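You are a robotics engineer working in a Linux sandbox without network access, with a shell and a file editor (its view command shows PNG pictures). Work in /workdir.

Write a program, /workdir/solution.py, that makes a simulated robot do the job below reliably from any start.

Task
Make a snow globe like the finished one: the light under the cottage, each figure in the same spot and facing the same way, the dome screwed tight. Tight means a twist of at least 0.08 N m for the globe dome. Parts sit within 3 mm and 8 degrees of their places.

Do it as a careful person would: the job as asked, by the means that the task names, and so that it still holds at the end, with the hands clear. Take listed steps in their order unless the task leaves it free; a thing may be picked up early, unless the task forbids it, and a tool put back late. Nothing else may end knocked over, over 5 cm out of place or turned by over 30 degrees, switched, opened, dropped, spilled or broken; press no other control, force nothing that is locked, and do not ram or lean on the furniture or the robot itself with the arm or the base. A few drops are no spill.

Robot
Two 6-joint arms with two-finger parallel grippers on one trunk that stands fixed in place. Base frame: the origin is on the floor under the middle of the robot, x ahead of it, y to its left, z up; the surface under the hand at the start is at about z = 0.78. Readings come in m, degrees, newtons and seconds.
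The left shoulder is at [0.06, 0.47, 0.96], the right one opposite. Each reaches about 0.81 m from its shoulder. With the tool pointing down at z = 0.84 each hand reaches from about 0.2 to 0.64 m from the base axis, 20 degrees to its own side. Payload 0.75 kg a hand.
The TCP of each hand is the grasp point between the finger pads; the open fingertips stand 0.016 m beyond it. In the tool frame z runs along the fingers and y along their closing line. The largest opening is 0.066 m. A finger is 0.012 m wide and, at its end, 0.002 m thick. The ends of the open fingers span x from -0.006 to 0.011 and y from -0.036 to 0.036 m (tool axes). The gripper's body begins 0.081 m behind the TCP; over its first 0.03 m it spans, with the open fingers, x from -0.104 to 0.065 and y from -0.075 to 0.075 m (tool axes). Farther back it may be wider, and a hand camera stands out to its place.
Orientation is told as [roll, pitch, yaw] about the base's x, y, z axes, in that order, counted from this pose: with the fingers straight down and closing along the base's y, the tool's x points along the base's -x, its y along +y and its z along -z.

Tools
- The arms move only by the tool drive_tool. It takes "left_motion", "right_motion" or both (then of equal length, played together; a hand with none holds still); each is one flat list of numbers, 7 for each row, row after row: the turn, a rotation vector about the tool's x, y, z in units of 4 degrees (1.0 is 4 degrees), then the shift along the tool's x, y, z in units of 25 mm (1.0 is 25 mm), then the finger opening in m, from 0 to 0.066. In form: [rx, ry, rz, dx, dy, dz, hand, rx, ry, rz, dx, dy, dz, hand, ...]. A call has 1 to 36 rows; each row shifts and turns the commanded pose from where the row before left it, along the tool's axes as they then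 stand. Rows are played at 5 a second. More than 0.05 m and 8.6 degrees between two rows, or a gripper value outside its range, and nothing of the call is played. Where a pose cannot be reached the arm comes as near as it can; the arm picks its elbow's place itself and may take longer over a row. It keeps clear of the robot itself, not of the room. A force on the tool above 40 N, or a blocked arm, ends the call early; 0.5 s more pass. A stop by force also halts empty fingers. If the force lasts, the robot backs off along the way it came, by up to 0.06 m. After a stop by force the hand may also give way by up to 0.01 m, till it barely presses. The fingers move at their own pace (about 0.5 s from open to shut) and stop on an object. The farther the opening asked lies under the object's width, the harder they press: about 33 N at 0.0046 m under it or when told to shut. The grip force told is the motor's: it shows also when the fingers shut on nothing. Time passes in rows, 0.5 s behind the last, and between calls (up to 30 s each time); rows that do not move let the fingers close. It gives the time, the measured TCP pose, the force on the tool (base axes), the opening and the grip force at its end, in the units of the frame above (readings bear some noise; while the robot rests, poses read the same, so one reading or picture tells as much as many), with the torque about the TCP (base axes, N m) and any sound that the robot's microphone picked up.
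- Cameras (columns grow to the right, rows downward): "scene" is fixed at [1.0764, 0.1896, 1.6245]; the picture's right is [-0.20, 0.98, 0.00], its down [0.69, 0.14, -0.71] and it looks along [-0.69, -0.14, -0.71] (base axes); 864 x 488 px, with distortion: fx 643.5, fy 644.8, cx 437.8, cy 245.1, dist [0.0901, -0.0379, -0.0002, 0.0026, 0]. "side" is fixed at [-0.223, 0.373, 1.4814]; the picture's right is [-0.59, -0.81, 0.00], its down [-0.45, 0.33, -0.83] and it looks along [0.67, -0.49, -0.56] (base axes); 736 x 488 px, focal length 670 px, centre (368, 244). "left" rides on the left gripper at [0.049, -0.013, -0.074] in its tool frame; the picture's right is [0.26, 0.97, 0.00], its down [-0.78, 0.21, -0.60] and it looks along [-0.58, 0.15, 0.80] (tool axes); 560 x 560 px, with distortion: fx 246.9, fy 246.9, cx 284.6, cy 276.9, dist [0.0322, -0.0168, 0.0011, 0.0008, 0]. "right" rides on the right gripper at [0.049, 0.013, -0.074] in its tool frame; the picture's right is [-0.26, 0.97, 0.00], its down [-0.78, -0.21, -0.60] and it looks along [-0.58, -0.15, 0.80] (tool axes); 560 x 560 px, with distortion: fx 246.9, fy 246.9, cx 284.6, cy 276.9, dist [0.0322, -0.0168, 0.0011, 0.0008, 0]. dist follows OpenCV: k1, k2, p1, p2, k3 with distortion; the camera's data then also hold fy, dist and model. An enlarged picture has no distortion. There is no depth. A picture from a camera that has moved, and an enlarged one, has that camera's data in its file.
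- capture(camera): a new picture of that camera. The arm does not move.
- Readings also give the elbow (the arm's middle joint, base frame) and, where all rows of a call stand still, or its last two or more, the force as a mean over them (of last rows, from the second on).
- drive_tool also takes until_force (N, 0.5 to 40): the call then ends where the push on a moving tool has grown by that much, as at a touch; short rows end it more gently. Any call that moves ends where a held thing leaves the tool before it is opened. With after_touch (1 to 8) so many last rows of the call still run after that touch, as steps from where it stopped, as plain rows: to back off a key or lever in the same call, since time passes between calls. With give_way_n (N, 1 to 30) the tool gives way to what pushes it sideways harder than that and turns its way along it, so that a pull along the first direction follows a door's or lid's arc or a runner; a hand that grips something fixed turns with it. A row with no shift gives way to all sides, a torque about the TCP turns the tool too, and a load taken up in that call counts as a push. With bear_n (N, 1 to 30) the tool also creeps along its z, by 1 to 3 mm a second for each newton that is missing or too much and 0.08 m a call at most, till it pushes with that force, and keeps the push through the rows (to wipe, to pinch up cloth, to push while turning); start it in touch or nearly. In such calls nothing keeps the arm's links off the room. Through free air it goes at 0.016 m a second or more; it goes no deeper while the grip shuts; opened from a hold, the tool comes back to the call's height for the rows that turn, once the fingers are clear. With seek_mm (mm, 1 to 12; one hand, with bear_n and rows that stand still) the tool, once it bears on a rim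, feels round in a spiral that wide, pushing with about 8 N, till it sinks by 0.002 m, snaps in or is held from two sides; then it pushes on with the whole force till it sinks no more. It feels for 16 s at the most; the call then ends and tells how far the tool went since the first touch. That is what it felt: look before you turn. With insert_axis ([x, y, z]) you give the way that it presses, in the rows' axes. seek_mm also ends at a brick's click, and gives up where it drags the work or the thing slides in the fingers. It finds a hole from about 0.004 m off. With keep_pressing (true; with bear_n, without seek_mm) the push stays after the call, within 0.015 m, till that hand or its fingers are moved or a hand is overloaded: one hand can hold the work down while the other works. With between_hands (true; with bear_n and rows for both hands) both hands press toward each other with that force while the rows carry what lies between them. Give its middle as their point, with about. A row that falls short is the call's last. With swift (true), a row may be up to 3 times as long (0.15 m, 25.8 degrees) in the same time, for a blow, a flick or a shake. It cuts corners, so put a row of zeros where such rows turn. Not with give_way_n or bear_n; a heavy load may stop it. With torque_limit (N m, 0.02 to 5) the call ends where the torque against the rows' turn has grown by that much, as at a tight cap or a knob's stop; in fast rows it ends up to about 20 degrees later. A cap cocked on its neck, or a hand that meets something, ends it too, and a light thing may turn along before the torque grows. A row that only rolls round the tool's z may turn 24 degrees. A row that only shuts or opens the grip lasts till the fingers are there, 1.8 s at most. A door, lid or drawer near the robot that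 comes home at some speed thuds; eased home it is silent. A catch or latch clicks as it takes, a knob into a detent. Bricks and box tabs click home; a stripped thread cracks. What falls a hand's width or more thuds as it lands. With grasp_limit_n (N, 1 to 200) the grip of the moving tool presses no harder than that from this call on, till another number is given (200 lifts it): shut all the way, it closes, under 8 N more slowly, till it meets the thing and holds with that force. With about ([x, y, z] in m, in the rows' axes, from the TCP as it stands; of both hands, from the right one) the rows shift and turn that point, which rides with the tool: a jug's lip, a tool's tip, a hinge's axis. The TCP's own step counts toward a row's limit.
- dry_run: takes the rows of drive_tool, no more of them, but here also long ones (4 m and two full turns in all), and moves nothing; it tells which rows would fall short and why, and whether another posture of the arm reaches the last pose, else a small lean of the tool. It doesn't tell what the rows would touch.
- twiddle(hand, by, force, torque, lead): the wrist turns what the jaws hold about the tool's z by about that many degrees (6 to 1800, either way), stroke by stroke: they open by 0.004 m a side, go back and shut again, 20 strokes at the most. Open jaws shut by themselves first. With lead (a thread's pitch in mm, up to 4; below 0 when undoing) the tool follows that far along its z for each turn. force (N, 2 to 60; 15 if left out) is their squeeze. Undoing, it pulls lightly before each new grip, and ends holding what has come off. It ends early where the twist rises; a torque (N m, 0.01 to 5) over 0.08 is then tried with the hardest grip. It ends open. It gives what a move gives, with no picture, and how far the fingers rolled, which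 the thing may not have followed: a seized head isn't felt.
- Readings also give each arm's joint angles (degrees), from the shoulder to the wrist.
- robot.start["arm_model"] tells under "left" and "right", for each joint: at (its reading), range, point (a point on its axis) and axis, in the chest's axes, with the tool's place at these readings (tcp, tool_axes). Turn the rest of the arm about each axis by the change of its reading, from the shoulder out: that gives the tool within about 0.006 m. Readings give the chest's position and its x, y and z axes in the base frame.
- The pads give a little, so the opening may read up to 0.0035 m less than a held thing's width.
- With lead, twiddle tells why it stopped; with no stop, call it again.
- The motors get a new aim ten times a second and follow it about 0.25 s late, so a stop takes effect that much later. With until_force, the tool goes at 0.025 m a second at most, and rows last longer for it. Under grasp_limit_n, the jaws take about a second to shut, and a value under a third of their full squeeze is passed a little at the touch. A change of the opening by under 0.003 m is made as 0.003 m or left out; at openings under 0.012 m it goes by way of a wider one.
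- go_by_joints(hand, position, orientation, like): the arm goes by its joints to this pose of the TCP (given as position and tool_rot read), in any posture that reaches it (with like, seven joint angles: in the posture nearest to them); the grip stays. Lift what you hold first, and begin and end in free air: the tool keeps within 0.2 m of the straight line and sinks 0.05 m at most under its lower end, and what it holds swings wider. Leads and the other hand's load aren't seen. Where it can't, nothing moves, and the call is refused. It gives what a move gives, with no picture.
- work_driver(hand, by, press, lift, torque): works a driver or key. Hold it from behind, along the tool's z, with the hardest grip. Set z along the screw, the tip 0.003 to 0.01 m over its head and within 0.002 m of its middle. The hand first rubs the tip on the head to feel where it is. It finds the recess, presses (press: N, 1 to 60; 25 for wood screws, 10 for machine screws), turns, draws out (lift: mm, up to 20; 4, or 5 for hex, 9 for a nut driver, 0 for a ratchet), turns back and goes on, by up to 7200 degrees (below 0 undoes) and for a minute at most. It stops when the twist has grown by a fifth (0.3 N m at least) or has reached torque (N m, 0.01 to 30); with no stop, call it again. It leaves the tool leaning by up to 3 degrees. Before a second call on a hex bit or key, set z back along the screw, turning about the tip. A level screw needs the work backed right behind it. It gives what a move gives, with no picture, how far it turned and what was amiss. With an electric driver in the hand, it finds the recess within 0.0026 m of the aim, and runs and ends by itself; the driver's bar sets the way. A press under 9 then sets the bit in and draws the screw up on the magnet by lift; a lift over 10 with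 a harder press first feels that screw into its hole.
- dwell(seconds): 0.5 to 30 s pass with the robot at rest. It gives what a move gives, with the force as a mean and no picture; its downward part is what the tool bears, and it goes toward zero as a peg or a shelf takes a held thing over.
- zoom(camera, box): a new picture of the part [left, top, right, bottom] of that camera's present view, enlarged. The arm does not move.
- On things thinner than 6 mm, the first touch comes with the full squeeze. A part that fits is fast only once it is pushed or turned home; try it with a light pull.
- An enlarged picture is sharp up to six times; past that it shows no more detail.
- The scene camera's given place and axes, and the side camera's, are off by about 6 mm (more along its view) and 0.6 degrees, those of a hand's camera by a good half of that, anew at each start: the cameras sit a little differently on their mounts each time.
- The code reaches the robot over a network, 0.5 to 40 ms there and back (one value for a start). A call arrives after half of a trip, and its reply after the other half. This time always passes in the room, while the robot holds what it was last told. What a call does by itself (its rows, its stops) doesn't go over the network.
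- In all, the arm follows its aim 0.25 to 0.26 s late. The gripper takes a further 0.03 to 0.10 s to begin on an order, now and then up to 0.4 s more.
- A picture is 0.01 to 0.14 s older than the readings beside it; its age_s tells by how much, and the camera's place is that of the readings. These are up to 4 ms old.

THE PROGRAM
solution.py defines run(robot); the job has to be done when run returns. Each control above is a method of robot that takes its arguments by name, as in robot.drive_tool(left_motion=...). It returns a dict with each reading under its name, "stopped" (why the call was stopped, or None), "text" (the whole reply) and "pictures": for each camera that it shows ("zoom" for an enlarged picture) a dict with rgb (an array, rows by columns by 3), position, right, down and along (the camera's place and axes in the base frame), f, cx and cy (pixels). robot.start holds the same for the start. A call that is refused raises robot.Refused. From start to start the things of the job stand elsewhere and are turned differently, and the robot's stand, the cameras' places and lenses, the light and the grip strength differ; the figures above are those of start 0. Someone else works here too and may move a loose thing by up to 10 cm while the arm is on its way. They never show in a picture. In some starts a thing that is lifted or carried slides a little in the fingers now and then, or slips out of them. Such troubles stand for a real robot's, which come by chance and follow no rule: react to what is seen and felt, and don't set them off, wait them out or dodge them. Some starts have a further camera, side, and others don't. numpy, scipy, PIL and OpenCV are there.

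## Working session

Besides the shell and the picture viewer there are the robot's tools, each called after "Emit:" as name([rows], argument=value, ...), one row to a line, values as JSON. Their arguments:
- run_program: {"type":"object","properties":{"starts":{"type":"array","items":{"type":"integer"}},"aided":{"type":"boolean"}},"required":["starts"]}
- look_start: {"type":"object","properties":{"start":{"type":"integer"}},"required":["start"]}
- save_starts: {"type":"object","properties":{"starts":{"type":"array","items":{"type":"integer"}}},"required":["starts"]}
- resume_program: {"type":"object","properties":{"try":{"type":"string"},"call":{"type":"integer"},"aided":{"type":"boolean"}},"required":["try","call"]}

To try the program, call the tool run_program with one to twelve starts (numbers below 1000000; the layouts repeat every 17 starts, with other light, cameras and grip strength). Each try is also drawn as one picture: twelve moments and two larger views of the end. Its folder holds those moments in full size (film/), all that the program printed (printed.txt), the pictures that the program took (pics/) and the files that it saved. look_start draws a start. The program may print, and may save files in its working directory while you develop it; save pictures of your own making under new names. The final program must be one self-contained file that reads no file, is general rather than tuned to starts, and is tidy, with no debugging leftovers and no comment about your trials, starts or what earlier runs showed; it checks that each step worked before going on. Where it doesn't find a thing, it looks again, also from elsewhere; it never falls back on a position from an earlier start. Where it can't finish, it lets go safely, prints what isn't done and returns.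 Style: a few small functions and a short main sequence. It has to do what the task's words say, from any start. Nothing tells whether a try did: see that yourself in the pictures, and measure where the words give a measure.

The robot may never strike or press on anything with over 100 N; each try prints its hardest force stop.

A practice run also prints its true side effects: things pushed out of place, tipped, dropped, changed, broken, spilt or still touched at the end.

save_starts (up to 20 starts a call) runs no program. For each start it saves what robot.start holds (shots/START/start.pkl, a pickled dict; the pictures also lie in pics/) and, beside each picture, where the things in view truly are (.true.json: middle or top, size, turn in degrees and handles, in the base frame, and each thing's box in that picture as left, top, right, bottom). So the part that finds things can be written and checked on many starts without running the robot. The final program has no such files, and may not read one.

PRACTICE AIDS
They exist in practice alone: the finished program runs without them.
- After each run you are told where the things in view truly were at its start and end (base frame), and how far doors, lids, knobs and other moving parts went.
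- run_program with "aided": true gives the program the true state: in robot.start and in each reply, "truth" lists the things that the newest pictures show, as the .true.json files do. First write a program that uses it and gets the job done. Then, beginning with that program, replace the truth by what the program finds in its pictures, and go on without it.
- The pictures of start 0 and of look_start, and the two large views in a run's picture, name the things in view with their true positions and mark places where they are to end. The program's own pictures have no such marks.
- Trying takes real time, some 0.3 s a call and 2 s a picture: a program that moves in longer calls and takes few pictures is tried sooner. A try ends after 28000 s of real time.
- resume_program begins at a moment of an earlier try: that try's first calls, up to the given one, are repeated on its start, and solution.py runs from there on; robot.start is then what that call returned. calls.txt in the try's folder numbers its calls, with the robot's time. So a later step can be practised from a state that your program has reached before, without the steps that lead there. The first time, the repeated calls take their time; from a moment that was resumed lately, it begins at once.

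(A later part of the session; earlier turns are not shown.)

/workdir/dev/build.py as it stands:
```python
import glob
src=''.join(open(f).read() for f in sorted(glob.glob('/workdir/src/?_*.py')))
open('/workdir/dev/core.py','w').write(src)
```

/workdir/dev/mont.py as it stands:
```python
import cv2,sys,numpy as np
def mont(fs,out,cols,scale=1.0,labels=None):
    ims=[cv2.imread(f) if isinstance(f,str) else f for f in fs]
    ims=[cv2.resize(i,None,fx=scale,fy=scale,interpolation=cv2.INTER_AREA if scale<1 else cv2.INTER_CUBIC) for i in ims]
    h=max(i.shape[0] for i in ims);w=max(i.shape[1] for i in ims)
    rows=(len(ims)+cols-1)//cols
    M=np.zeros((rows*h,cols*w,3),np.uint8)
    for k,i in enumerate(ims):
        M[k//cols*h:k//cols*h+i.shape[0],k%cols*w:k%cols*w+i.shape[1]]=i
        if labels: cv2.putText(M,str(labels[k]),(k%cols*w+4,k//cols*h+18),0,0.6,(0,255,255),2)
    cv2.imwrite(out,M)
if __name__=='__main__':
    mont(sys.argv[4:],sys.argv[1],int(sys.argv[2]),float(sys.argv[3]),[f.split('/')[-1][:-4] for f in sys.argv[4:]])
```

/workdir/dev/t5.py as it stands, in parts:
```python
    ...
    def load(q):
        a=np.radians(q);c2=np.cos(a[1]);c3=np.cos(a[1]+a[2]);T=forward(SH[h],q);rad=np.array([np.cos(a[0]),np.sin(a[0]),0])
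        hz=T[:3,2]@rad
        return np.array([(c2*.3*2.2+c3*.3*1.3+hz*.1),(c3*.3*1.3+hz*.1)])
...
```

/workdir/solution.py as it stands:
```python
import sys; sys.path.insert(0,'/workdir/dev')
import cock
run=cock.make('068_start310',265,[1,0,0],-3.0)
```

```bash
cd /workdir; head -3 src/a_geom.py; python3 - <<'F'
p='/workdir/src/a_geom.py';s=open(p).read()
if not s.startswith('"""'):
    open(p,'w').write('"""Assemble a snow globe: find the parts by fitting their outlines to pictures, seat them one by one\nunder the hand\'s camera, and screw the dome tight."""\n\n'+s)
F
python3 dev/build.py; cp dev/core.py dev/sol_073.py; cp dev/core.py solution.py; head -6 solution.py; python3 -c "import ast;ast.parse(open('solution.py').read())"; grep -n "open(\|import \|truth" solution.py
```

```text
import collections
import itertools
import operator
"""Assemble a snow globe: find the parts by fitting their outlines to pictures, seat them one by one
under the hand's camera, and screw the dome tight."""

import collections
import itertools
import operator
4:import collections
5:import itertools
6:import operator
8:import cv2
9:import numpy as np
10:from scipy.spatial import ConvexHull
11:from scipy.spatial.transform import Rotation
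```

Emit:
run_program(starts=[311,312,313,314])

```text
start 311: the program ran to its end; ended at 1467 s after 936 calls; force stops 0; side effects: none; picture: runs/073_start311/film.png
truly, at the start (base frame, m): globe plinth middle [0.477, -0.115, 0.798], turned 102.0 degrees; button light middle [0.316, -0.174, 0.792], turned 172.0 degrees; toy cottage middle [0.497, 0.074, 0.8], turned -76.0 degrees; tall fir middle [0.336, -0.048, 0.818], turned -103.0 degrees; small fir middle [0.464, 0.205, 0.807], turned 8.0 degrees; toy deer middle [0.343, 0.081, 0.81], turned -85.0 degrees; toy lantern middle [0.408, 0.143, 0.819], turned -85.0 degrees; globe dome middle [0.362, -0.274, 0.85], turned -89.0 degrees; figure board middle [0.378, 0.085, 0.788], turned -85.0 degrees; clear wrapper middle [0.637, 0.022, 0.785], its own corners [[0.603, 0.026, 0.78], [0.611, 0.002, 0.78], [0.67, 0.025, 0.78], [0.665, 0.039, 0.781]], 72% lying open
truly, at the end (base frame, m): globe plinth middle [0.477, -0.115, 0.798], turned 102.0 degrees; button light middle [0.456, -0.119, 0.817], turned -166.0 degrees; toy cottage middle [0.566, 0.052, 0.8], turned -73.0 degrees; tall fir middle [0.336, -0.048, 0.818], turned -103.0 degrees; small fir middle [0.464, 0.205, 0.807], turned 8.0 degrees; toy deer middle [0.343, 0.081, 0.81], turned -85.0 degrees; toy lantern middle [0.408, 0.143, 0.819], turned -85.0 degrees; globe dome middle [0.362, -0.274, 0.85], turned -89.0 degrees; finished snow globe middle [0.456, -0.433, 0.863], turned -76.0 degrees; soft dusting brush middle [0.574, -0.36, 0.785], turned -87.0 degrees; paper hat cutout middle [0.626, 0.428, 0.781], turned 101.0 degrees; foam tape roll middle [0.649, 0.51, 0.785], turned -90.0 degrees; plywood sledge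 shape middle [0.661, 0.442, 0.783], turned 70.0 degrees; flat paintbrush middle [0.609, -0.35, 0.785], turned -82.0 degrees; paper poinsettia middle [0.664, 0.445, 0.78], turned 63.0 degrees; greeting card middle [0.63, 0.68, 0.78], turned -84.0 degrees
Trying again: the cottage is not where it was
Trying again: the board is not where it was
Trying again: the board is not where it was
Trying again: the board is not where it was
Trying again: the board is not where it was
Trying again: the board is not where it was
Trying again: the board is not where it was
Trying again: the cottage is not where it was
Trying again: the cottage is not where it was
Trying again: the cottage is not where it was
Trying again: the board is not where it was
Trying again: the cottage is not where it was
Trying again: the cottage or the plinth is nowhere to be seen
Trying again: the cottage is not where it was
Trying again: the cottage is not where it was
Trying again: the board is not where it was
Trying again: the cottage or the plinth is nowhere to be seen
Not done: cottage, deer, small fir, lantern, tall fir, dome, screwing

start 312: the program ran to its end; ended at 890 s after 536 calls; force stops 0; side effects: none; picture: runs/073_start312/film.png
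truly, at the start (base frame, m): globe plinth middle [0.4, -0.074, 0.798], turned 89.0 degrees; button light middle [0.287, -0.053, 0.792], turned 14.0 degrees; toy cottage middle [0.235, 0.101, 0.8], turned -37.0 degrees; tall fir middle [0.509, -0.009, 0.818], turned 168.0 degrees; small fir middle [0.547, 0.124, 0.807], turned 142.0 degrees; toy deer middle [0.301, 0.1, 0.81], turned -92.0 degrees; toy lantern middle [0.373, 0.154, 0.819], turned -92.0 degrees; globe dome middle [0.369, -0.263, 0.85], turned 134.0 degrees; figure board middle [0.336, 0.1, 0.788], turned -92.0 degrees; fox card middle [0.579, 0.327, 0.781], turned -48.0 degrees; finished snow globe middle [0.375, -0.444, 0.863], turned -77.0 degrees; frosted paper sprig middle [0.604, 0.351, 0.78], turned 45.0 degrees; clear wrapper middle [0.587, 0.022, 0.785], its own corners [[0.553, 0.026, 0.78], [0.561, 0.002, 0.78], [0.62, 0.025, 0.78], [0.615, 0.039, 0.781]], 72% lying open; paste spatula middle [0.676, -0.056, 0.787], turned -147.0 degrees; paper deer cutout middle [0.627, 0.332, 0.781], turned 23.0 degrees; soft dusting brush middle [0.524, -0.36, 0.785], turned -87.0 degrees
truly, at the end (base frame, m): globe plinth middle [0.4, -0.074, 0.798], turned 90.0 degrees; button light middle [0.378, -0.073, 0.817], turned -3.0 degrees; toy cottage middle [0.378, -0.073, 0.832], turned 90.0 degrees; tall fir middle [0.392, -0.109, 0.844], turned -78.0 degrees; small fir middle [0.392, -0.038, 0.833], turned 106.0 degrees; toy deer middle [0.428, -0.087, 0.83], turned 90.0 degrees; toy lantern middle [0.43, -0.052, 0.839], turned -89.0 degrees; globe dome middle [0.4, -0.074, 0.876], turned 53.0 degrees; finished snow globe middle [0.375, -0.444, 0.863], turned -77.0 degrees; soft dusting brush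 middle [0.524, -0.36, 0.785], turned -87.0 degrees; paper hat cutout middle [0.576, 0.428, 0.781], turned 101.0 degrees; foam tape roll middle [0.599, 0.51, 0.785], turned -90.0 degrees; flat paintbrush middle [0.559, -0.35, 0.785], turned -82.0 degrees; plywood sledge shape middle [0.611, 0.442, 0.783], turned 70.0 degrees; paper poinsettia middle [0.614, 0.445, 0.78], turned 63.0 degrees; greeting card middle [0.58, 0.68, 0.78], turned -84.0 degrees
The snow globe is finished.

start 313: the program ran to its end; ended at 885 s after 551 calls; force stops 0; side effects: none; picture: runs/073_start313/film.png
truly, at the start (base frame, m): globe plinth middle [0.367, -0.137, 0.798], turned -1.0 degrees; button light middle [0.441, 0.123, 0.792], turned -54.0 degrees; toy cottage middle [0.468, 0.074, 0.8], turned -61.0 degrees; tall fir middle [0.348, 0.186, 0.818], turned 105.0 degrees; small fir middle [0.31, 0.254, 0.807], turned 114.0 degrees; toy deer middle [0.315, 0.049, 0.81], turned -90.0 degrees; toy lantern middle [0.385, 0.105, 0.819], turned -90.0 degrees; globe dome middle [0.394, -0.308, 0.85], turned -71.0 degrees; figure board middle [0.35, 0.05, 0.788], turned -90.0 degrees; fox card middle [0.579, 0.277, 0.781], turned -48.0 degrees; frosted paper sprig middle [0.604, 0.301, 0.78], turned 45.0 degrees; paper deer cutout middle [0.627, 0.282, 0.781], turned 23.0 degrees; paper hat cutout middle [0.576, 0.378, 0.781], turned 101.0 degrees; clear wrapper middle [0.587, -0.028, 0.785], its own corners [[0.553, -0.024, 0.78], [0.561, -0.048, 0.78], [0.62, -0.025, 0.78], [0.615, -0.011, 0.781]], 72% lying open; paper baubles cutout middle [0.627, 0.357, 0.782], turned -131.0 degrees; paper leaf middle [0.658, 0.3, 0.781], turned -129.0 degrees
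truly, at the end (base frame, m): globe plinth middle [0.367, -0.133, 0.798], turned -4.0 degrees; button light middle [0.368, -0.112, 0.817], turned 9.0 degrees; toy cottage middle [0.368, -0.111, 0.832], turned -4.0 degrees; tall fir middle [0.331, -0.123, 0.844], turned 175.0 degrees; small fir middle [0.403, -0.127, 0.833], turned -126.0 degrees; toy deer middle [0.352, -0.16, 0.83], turned -4.0 degrees; toy lantern middle [0.387, -0.164, 0.839], turned -25.0 degrees; globe dome middle [0.367, -0.133, 0.876], turned 49.0 degrees; finished snow globe middle [0.326, -0.498, 0.863], turned -82.0 degrees; soft dusting brush middle [0.524, -0.41, 0.785], turned -87.0 degrees; flat paintbrush middle [0.559, -0.4, 0.785], turned -82.0 degrees; foam tape roll middle [0.599, 0.46, 0.785], turned -90.0 degrees; greeting card middle [0.58, 0.63, 0.78], turned -84.0 degrees; paper hat cutout middle [0.576, 0.378, 0.781], turned 101.0 degrees; plywood sledge shape middle [0.611, 0.392, 0.783], turned 70.0 degrees; paper poinsettia middle [0.614, 0.395, 0.78], turned 63.0 degrees
The snow globe is finished.

start 314: the program ran to its end; ended at 1052 s after 583 calls; force stops 0; side effects: none; picture: runs/073_start314/film.png
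truly, at the start (base frame, m): globe plinth middle [0.491, -0.079, 0.798], turned -86.0 degrees; button light middle [0.364, 0.091, 0.792], turned -138.0 degrees; toy cottage middle [0.511, 0.065, 0.816], turned 50.0 degrees; tall fir middle [0.615, 0.081, 0.818], turned 163.0 degrees; small fir middle [0.435, -0.216, 0.807], turned -156.0 degrees; toy deer middle [0.421, 0.117, 0.81], turned -91.0 degrees; toy lantern middle [0.492, 0.172, 0.819], turned -91.0 degrees; globe dome middle [0.528, -0.245, 0.85], turned 177.0 degrees; figure board middle [0.456, 0.118, 0.788], turned -91.0 degrees; clear wrapper middle [0.687, 0.022, 0.785], its own corners [[0.653, 0.026, 0.78], [0.661, 0.001, 0.78], [0.72, 0.025, 0.78], [0.715, 0.039, 0.781]], 72% lying open; finished snow globe middle [0.45, -0.431, 0.863], turned -71.0 degrees
truly, at the end (base frame, m): globe plinth middle [0.497, -0.099, 0.798], turned -73.0 degrees; button light middle [0.518, -0.093, 0.817], turned -152.0 degrees; toy cottage middle [0.518, -0.093, 0.832], turned -74.0 degrees; tall fir middle [0.494, -0.062, 0.844], turned 129.0 degrees; small fir middle [0.515, -0.131, 0.833], turned -149.0 degrees; toy deer middle [0.466, -0.095, 0.83], turned -73.0 degrees; toy lantern middle [0.474, -0.129, 0.839], turned -119.0 degrees; globe dome middle [0.497, -0.099, 0.876], turned -23.0 degrees; finished snow globe middle [0.45, -0.431, 0.863], turned -71.0 degrees; soft dusting brush middle [0.624, -0.36, 0.785], turned -87.0 degrees
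Trying again: the right arm was stopped: stopped in row 3 (right hand): the held thing left the tool; the commanded pose is now the measured one
The snow globe is finished.
```

```bash
cd /workdir; P=runs/073_start311/pics; python3 - <<'F'
import glob,json,os
out=[]
for f in sorted(glob.glob('/workdir/runs/073_start311/pics/*.json')):
    p=json.load(open(f));n=os.path.basename(f)[:-5]
    if p['position'][0]<1: out.append(f"{n[:3]}:{p['position'][0]:.2f},{p['position'][1]:.2f},{p['position'][2]:.2f}/f{p['f']:.0f}")
    elif 'scene' in n: out.append('\n'+n[:3]+'S')
print(' '.join(out)[:3800])
F
```

```text
000:0.28,0.13,1.12/f247 000:0.23,-0.06,1.12/f247 000:0.78,0.45,1.67/f644 000:-0.26,0.27,1.49/f670 004:0.78,0.45,1.67/f644 005:0.78,0.45,1.67/f650 006:0.78,0.45,1.67/f1805 007:0.78,0.45,1.67/f1456 008:0.78,0.45,1.67/f1137 009:0.78,0.45,1.67/f1515 010:0.78,0.45,1.67/f1197 011:0.78,0.45,1.67/f1474 012:0.78,0.45,1.67/f2804 013:0.78,0.45,1.67/f2175 015:0.78,0.45,1.67/f2438 016:0.78,0.45,1.67/f2240 017:0.78,0.45,1.67/f1897 018:0.78,0.45,1.67/f3872 019:0.78,0.45,1.67/f3868 021:0.78,0.45,1.67/f3876 022:0.78,0.45,1.67/f3868 023:0.78,0.45,1.67/f3879 024:0.78,0.45,1.67/f3879 025:0.78,0.45,1.67/f3879 026:0.78,0.45,1.67/f3830 028:0.78,0.45,1.67/f3830 032:0.41,-0.17,1.00/f458 034:0.41,-0.17,1.00/f458 036:0.41,-0.17,1.00/f458 037:0.41,-0.17,1.00/f480 039:0.41,-0.17,1.00/f659 042:0.78,0.45,1.67/f644 043:0.78,0.45,1.67/f650 044:0.78,0.45,1.67/f1805 045:0.78,0.45,1.67/f1456 046:0.78,0.45,1.67/f1137 047:0.78,0.45,1.67/f1515 048:0.78,0.45,1.67/f1197 049:0.78,0.45,1.67/f1474 050:0.78,0.45,1.67/f3876 053:0.29,-0.11,0.94/f1060 057:0.28,-0.11,0.87/f1473 066:0.40,-0.07,0.97/f453 067:0.40,-0.07,0.97/f1074 070:0.40,-0.07,0.93/f492 071:0.40,-0.07,0.93/f1074 073:0.40,-0.07,0.90/f462 074:0.40,-0.07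,0.90/f1083 078:0.40,-0.07,0.88/f430 079:0.40,-0.07,0.88/f1083 081:0.40,-0.07,0.88/f430 082:0.40,-0.07,0.88/f1075 088:0.40,-0.07,0.90/f458 093:0.78,0.45,1.67/f644 094:0.78,0.45,1.67/f650 095:0.78,0.45,1.67/f1805 096:0.78,0.45,1.67/f1456 097:0.78,0.45,1.67/f1137 098:0.78,0.45,1.67/f1515 099:0.78,0.45,1.67/f1197 100:0.78,0.45,1.67/f1474 101:0.78,0.45,1.67/f3868 102:0.78,0.45,1.67/f3876 103:0.78,0.45,1.67/f3415 107:0.32,0.15,0.99/f462 109:0.32,0.15,0.99/f462 111:0.32,0.15,0.99/f462 112:0.32,0.15,0.99/f354 113:0.32,0.15,0.99/f453 116:0.78,0.45,1.67/f644 117:0.78,0.45,1.67/f650 118:0.78,0.45,1.67/f1805 119:0.78,0.45,1.67/f1456 120:0.78,0.45,1.67/f1137 121:0.78,0.45,1.67/f1515 122:0.78,0.45,1.67/f1197 123:0.78,0.45,1.67/f1474 124:0.78,0.45,1.67/f3876 125:0.78,0.45,1.67/f3415 128:0.43,0.07,0.95/f752 130:0.44,0.05,0.94/f772 135:0.44,0.05,0.88/f900 136:0.44,0.05,0.88/f606 141:0.78,0.45,1.67/f644 142:0.78,0.45,1.67/f650 143:0.78,0.45,1.67/f1805 144:0.78,0.45,1.67/f1456 145:0.78,0.45,1.67/f1137 146:0.78,0.45,1.67/f1515 147:0.78,0.45,1.67/f1197 148:0.78,0.45,1.67/f1474 149:0.78,0.45,1.67/f3887 150:0.78,0.45,1.67/f3876 151:0.78,0.45,1.67/f3415 155:0.30,0.17,0.99/f462 157:0.30,0.17,0.99/f462 159:0.30,0.17,0.99/f462 160:0.30,0.17,0.99/f357 165:0.78,0.45,1.67/f644 166:0.78,0.45,1.67/f650 167:0.78,0.45,1.67/f1805 168:0.78,0.45,1.67/f1456 169:0.78,0.45,1.67/f1137 170:0.78,0.45,1.67/f1515 171:0.78,0.45,1.67/f1197 172:0.78,0.45,1.67/f1474 173:0.78,0.45,1.67/f1897 174:0.78,0.45,1.67/f3876 175:0.78,0.45,1.67/f3415 179:0.30,0.17,0.99/f461 181:0.30,0.17,0.99/f461 183:0.30,0.17,0.99/f461 184:0.30,0.17,0.99/f352 189:0.78,0.45,1.67/f644 190:0.78,0.45,1.67/f650 191:0.78,0.45,1.67/f1805 192:0.78,0.45,1.67/f1456 193:0.78,0.45,1.67/f1137 194:0.78,0.45,1.67/f1515 195:0.78,0.45,1.67/f1197 196:0.78,0.45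,1.67/f1474 197:0.78,0.45,1.67/f1897 198:0.78,0.45,1.67/f2741 199:0.78,0.45,1.67/f2205 200:0.78,0.45,1.67/f3876 201:0.78,0.45,1.67/f3415 205:0.30,0.17,0.99/f459 207:0.30,0.17,0.99/f459 209:0.30,0.17,0.99/f459 210:0.30,0.17,0.99/f351 215:0.78,0.45,1.67/f644 216:0.78,0.45,1.67/f650 217:0.78,0.45,1.67/f1805 218:0.78,0.45,1.67/f1456 219:0.78,0.45,1.67/f1137 220:0.78,0.45,1.67/f1515 221:0.78,0.45,1.67/f1197 222:0.78,0.45,1.67/f1474 223:0.78,0.45,1.67/f1897 224:0.78,0.45,1.67/f2741 225:0.78,0.45,1.67/f1598 226:0.78,0.45,1.67/f2275 227:0.78,0.45,1.67/f3876 228:0.78,0.45,1.67/f3415 232:0.28,0.19,0.99/f462 234:0.28,0.19,0.99/f462 236:0.28,0.19,0.99/f462 237:0.28,0.19,0.99/f348 242:0.78,0.45,1.67/f644 243:0.78,0.45,1.67/f650 244:0.78,0.45,1.67/f1805 245:0.78,0.45,1.67/f1456 246:0.78,0.45,1.67/f1137 247:0.78,0.45
```

```bash
cd /workdir; P=runs/073_start311/pics; python3 dev/mont.py dev/m1.png 4 0.6 $P/112_zoom.png $P/113_zoom.png $P/128_zoom.png $P/130_zoom.png $P/135_zoom.png $P/136_zoom.png $P/160_zoom.png $P/184_zoom.png; python3 - <<'F'
import cv2,numpy as np
P='/workdir/runs/073_start311/pics/'
a=cv2.imread(P+'141_scene.png');b=[cv2.resize(cv2.imread(P+f'{n}_zoom.png'),(432,244)) for n in(101,102,103,149)]
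cv2.imwrite('/workdir/dev/m2.png',np.hstack([a,np.vstack([np.hstack(b[:2]),np.hstack(b[2:])])]))
F
```

```text
(no output)
```

View /workdir/dev/m1.png

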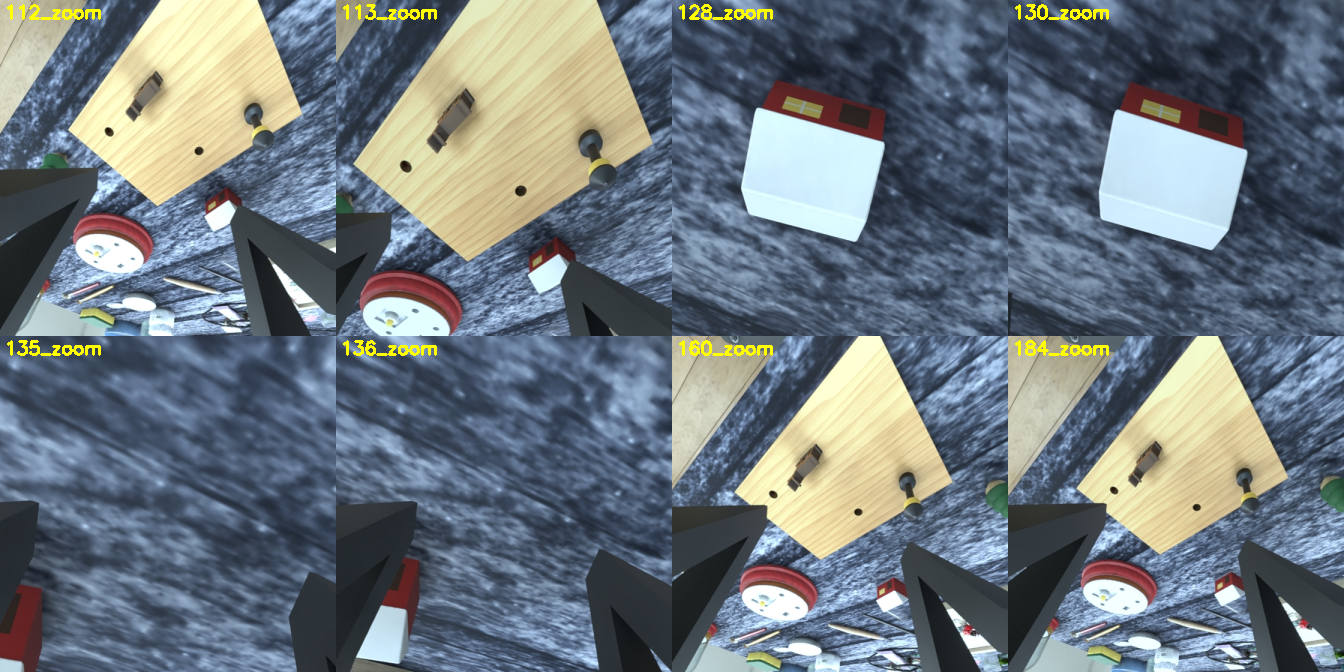

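View /workdir/dev/m2.png

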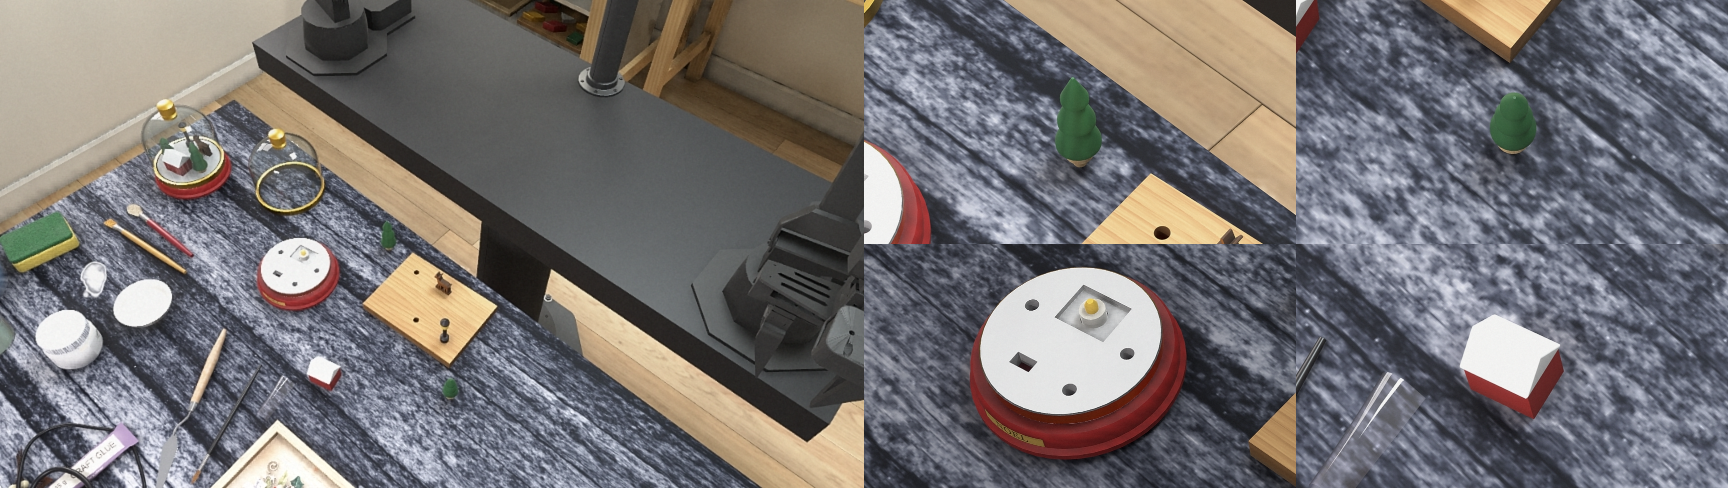

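```bash
cd /workdir; wc -l src/*.py; cat src/b_view.py
```

```text
  193 src/a_geom.py
  202 src/b_view.py
   34 src/c_kin.py
  162 src/d_arm.py
  180 src/e_plan.py
  248 src/f_bench.py
  314 src/g_skills.py
   87 src/h_main.py
 1420 total


# ---------------------------------------------------------------- pictures and pose fitting

TINTS = {  # ln(red / green), ln(blue / green), how far each may be off, and the range of brightness
    "white": (0, 0, 0.08, 0.1, 110, 999), "pale": (0.025, -0.025, 0.11, 0.14, 40, 999),
    "black": (0.04, -0.03, 0.18, 0.2, 1, 110), "hole": (0, 0, 9, 9, 1, 170),
    "red": (0.95, -0.03, 0.55, 0.2, 25, 999), "green": (-0.42, -0.33, 0.27, 0.26, 9, 999),
    "yellow": (0.12, -0.72, 0.16, 0.33, 80, 999), "gold": (0.15, -0.6, 0.16, 0.35, 45, 999),
    "tan": (0.13, -0.26, 0.12, 0.15, 45, 999), "pane": (0.1, -0.56, 0.18, 0.42, 60, 999),
    "brown": (0.3, -0.32, 0.26, 0.33, 9, 175), "wood": (0.2, -0.34, 0.12, 0.2, 55, 999)}


class View:
    """One picture with its camera, whose pose is `frame`."""

    def __init__(self, picture):
        self.rgb = cv2.GaussianBlur(np.asarray(picture["rgb"], np.float32), (0, 0), 0.7)
        self.frame = pose(picture["position"], np.c_[picture["right"], picture["down"], picture["along"]])
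        self.f = np.array([picture["f"], picture.get("fy", picture["f"])])
        self.centre = np.array([picture["cx"], picture["cy"]])
        self.k1, self.k2 = picture.get("dist", (0, 0))[:2]
        self.size = np.array(self.rgb.shape[1::-1])
        self.tints = {}

    @property
    def eye(self):
        return self.frame[:3, 3]

    def pixels(self, points):
        x, y, z = np.tensordot(self.frame[:3, :3], points - self.eye, (0, -1))
        z = z.clip(0.005)
        r = ((x * x + y * y) / (z * z)).clip(max=3)
        scale = (1 + self.k1 * r + self.k2 * r * r) / z
        return np.stack([self.centre[0] + self.f[0] * scale * x, self.centre[1] + self.f[1] * scale * y], -1)

    def pixel_size(self, point):
        return max((point - self.eye) @ self.frame[:3, 2], 0.02) / self.f[0]

    def shows(self, points, margin=2):
        uv = self.pixels(points)
        return ((uv > margin) & (uv < self.size - 1 - margin)).all(-1)

    def sample(self, image, points, border=cv2.BORDER_CONSTANT):
        """The image's values at a two-dimensional array of points in space."""
        uv = self.pixels(points).astype(np.float32) - 0.5
        return cv2.remap(image, uv[..., 0], uv[..., 1], cv2.INTER_LINEAR, borderMode=border)

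    def tint(self, colour):
        """For each pixel: how well it suits the colour (0 to 1), and its own colour on a scale where 1 is a clear step."""
        if colour not in self.tints:
            u, v, du, dv, dark, bright = TINTS[colour]
            r, g, b = np.log(self.rgb + 8).transpose(2, 0, 1)
            light = self.rgb.max(2) + 1
            miss = ((r - g - u) / du) ** 2 + ((b - g - v) / dv) ** 2
            suits = 1 / (1 + miss ** 3 + (dark / light) ** 8 + (light / bright) ** 8)
            self.tints[colour] = np.dstack([suits, np.sqrt(self.rgb) / 3])
        return self.tints[colour]


def enlarged(robot, camera, view, points, margin):
    """A new picture of the part of the camera's view that holds the points, with a margin (m) round them."""
    uv = view.pixels(points).clip(0, view.size)
    span = np.ptp(uv, axis=0) + 2 * margin / view.pixel_size(points.mean(0))
    half = view.size * np.clip((span / view.size).max(), 1 / 6, 1) / 2
    centre = ((uv.min(0) + uv.max(0)) / 2).clip(half, view.size - half)
    return robot.zoom(camera=camera, box=np.r_[centre - half, centre + half].round().tolist())["pictures"]["zoom"]


def pasted(pictures, size, scale):
    """One view, enlarged by scale, made of several pictures of the same camera."""
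    whole = {key: value * scale if key in ("f", "cx", "cy") else value for key, value in pictures[0].items()}
    canvas = np.zeros((round(size[1] * scale), round(size[0] * scale), 3), np.uint8)
    for part in pictures:
        s = whole["f"] / part["f"]
        shift = [whole[c] - s * part[c] + (s - 1) / 2 for c in ("cx", "cy")]
        cv2.warpAffine(part["rgb"], np.c_[s * np.eye(2), shift], canvas.shape[1::-1], canvas, borderMode=cv2.BORDER_TRANSPARENT)
    return View({**whole, "rgb": canvas})


def grid(reach, step, a=X, b=Y):
    s = np.arange(-round(reach / step), round(reach / step) + 1) * step
    return (s[:, None, None] * a + s[:, None] * b).reshape(-1, 3)


def match(view, shape, poses, shifts, grain, others=()):
    """Of all the poses, each shifted in all the ways, the one whose outline best parts its colours from the rest."""
    best = 0.0, poses[0]
    for T in poses:
        points, out, _, colours, crease = shape.outline(T, view.eye, others)
        score, total, counted = np.zeros(len(shifts)), 0, view.shows(points) & ~crease
        for colour in set(colours[counted]):
            k = np.flatnonzero((colours == colour) & counted)
            weight, k = min(len(k), 40) ** 0.5, k[::len(k) // 40 + 1]
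            inner, outer = (view.sample(view.tint(colour), points[k] + s * out[k] + shifts[:, None]) for s in (-grain, grain))
            contrast = np.sqrt((inner - outer) ** 2 @ np.ones(4, np.float32)).clip(max=1)
            score += weight * np.log(0.02 + (inner[..., 0] * (0.2 + 0.8 * contrast)).mean(1))
            total += weight
        if total and np.exp(score.max() / total) > best[0]:
            best = np.exp(score.max() / total), pose(shifts[score.argmax()]) @ T
    return best


def edge_candidates(view, outline, reach):
    """For each outline point, offsets (m) of the picture's edges across it, and how well each suits."""
    points, out, along, colours, crease = outline
    pixel = view.pixel_size(points.mean(0))
    n = int(np.clip(reach / pixel, 4, 80)) + 3
    offsets = np.arange(-n, n + 1) * pixel
    across = points[:, None] + out[:, None] * offsets[:, None]
    rgb = np.mean([view.sample(view.rgb, across + s * pixel * along[:, None], cv2.BORDER_REPLICATE) for s in (-1.5, 0, 1.5)], 0)
    slope = norm(rgb[:, 2:] - rgb[:, :-2], axis=2) / np.sqrt(rgb[:, 1:-1].mean(2) + 20)
    before, mid, after = slope[:, 1:-3], slope[:, 2:-2], slope[:, 3:-1]
    shift = 0.5 * (before - after) / np.minimum(before - 2 * mid + after, -1e-6)
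    sharp = (mid - 0.5 * (slope[:, :-4] + slope[:, 4:])).clip(0) * ((mid > before) & (mid >= after))
    tint = np.zeros(across.shape[:2])
    for colour in set(colours):
        tint[colours == colour] = view.sample(view.tint(colour), across[colours == colour])[..., 0]
    inner, outer = tint[:, :-6], tint[:, 6:]
    suits = np.where(crease[:, None], np.maximum(inner, outer), inner * (1 - 0.3 * outer))
    return offsets[3:-3] + pixel * shift.clip(-0.5, 0.5), sharp ** 2 / (sharp ** 2 + 0.3 ** 2) * (0.1 + 0.9 * suits), pixel


def refine(view, shape, T, spread, reach=2 * MM, others=(), pivot=None):
    """Fit the shape's pose to the picture's edges. `spread` is how far T may be off (mm x 3, degrees x 3) at the pivot,
    or else at its origin. Gives the pose and the share of its outline that was found."""
    start, share, lever = T, 0.0, np.eye(6)
    lever[:3, 3:] = 0 if pivot is None else np.cross(np.eye(3), pivot - T[:3, 3]).T
    prior = lever.T @ np.diag((np.array(spread) * np.r_[MM, MM, MM, np.radians([1, 1, 1])]) ** -2.0) @ lever
    for width in reach * np.array([1, 0.6, 0.3, 0.12, 0.05]):
        outline = shape.outline(T, view.eye, others)
        outline = [a[view.shows(outline[0])] for a in outline]
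        points, out, crease = outline[0], outline[1], outline[4]
        if (~crease).sum() < 12:
            return start, 0.0
        offsets, weight, pixel = edge_candidates(view, outline, 2 * width)
        J = np.c_[out, np.cross(points - T[:3, 3], out)]
        step, drift = np.zeros(6), step_to(start, T)
        for sigma in np.maximum(width * np.linspace(0.7, 0.35, 6), 0.8 * pixel):
            w = weight * np.exp(-0.5 * ((offsets - (J @ step)[:, None]) / sigma) ** 2)
            w /= (w.sum(1, keepdims=True) + 0.15) * (sigma + 0.1 * MM) ** 2 * len(points) / 100
            step = np.linalg.solve(J.T @ (J * w.sum(1)[:, None]) + prior, J.T @ (w * offsets).sum(1) - prior @ drift)
        T = nudged(T, step)
        near = abs(offsets - (J @ step)[:, None]) < pixel + 0.15 * MM
        share = (weight * near).max(1)[~crease].mean()
    return T, share


def support(view, shape, T, others=()):
    """How well the picture bears out a pose: the length of the edges that are found in it, times their share."""
    outline = shape.outline(T, view.eye, others)
    if len(outline[0]) < 3:
        return 0.0
    offsets, weight, pixel = edge_candidates(view, outline, 0)
    lengths = norm(np.cross(outline[2], unit(outline[0] - view.eye)), axis=1)
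    return ((weight * (abs(offsets) < pixel + 0.15 * MM)).max(1) @ lengths) ** 2 / lengths.sum()


# ---------------------------------------------------------------- finding things

Kind = collections.namedtuple("Kind", "colour grain least yaws lying")
KINDS = {  # telling colour, search step, the share that must be seen, yaws to try, and how else it may lie (turns about x and y)
    "plinth": Kind("white", 2.5 * MM, 0.28, range(0, 360, 6), []),
    "sample": Kind("gold", 2.5 * MM, 0.26, [0], []),
    "dome": Kind("gold", 2.5 * MM, 0.28, [0], []),
    "board": Kind("wood", 3 * MM, 0.42, range(0, 180, 3), []),
    "cottage": Kind("red", 1.5 * MM, 0.5, range(0, 180, 10), [(137.4, 0), (85.6, 0), (0, 87.8)]),
    "tall fir": Kind("green", 1.5 * MM, 0.44, [0], [(0, 97.1)]),
    "small fir": Kind("green", 1.5 * MM, 0.44, [0], [(0, 99.9)]),
    "lantern": Kind("yellow", 1.2 * MM, 0.44, [0], [(0, 90)]),
    "deer": Kind("brown", 1.2 * MM, 0.44, range(0, 360, 10), [(90, 0), (-90, 0)]),
    "light": Kind("yellow", 1.2 * MM, 0.44, [0], [(0, 90)])}


def resting(name, xy, level, lying=(0, 0), yaw=0):
    """The pose of a thing that rests at this level with its middle over xy."""
    T = turn(Z, yaw) @ turn(X, lying[0]) @ turn(Y, lying[1])
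    corners = place(T, SHAPES[name].corners)
    return pose([*(xy - place(T, SHAPES[name].middle)[:2]), level - corners[:, 2].min()]) @ T


def facing(view, T):
    """The cottage's pose, turned so that its window is on the side where it is seen; None if no long wall tells."""
    for U in (T, T @ turn(Z, 180)):
        window = place(U, np.array([7, -14, 14]) * MM + grid(4 * MM, MM, X, Z))
        if unit(window[0] - view.eye) @ U[:3, 1] > 0.22:
            pane, wall = (view.sample(view.tint(colour), window[None])[..., 0].mean() for colour in ("pane", "red"))
            if pane > 0.3 or wall > 0.6:
                return U if pane > 0.3 else U @ turn(Z, 180)
    return None


def faced(name, view, T):
    """A thing's pose, put right if it is the cottage and the view shows it the other way round."""
    U = facing(view, T) if name == "cottage" else None
    return T if U is None else U


def spun(name, T, degrees):
    """The thing's pose turned about the upright through its middle."""
    middle = place(T, SHAPES[name].middle)
    return pose(middle) @ turn(Z, degrees) @ pose(-middle) @ T
```

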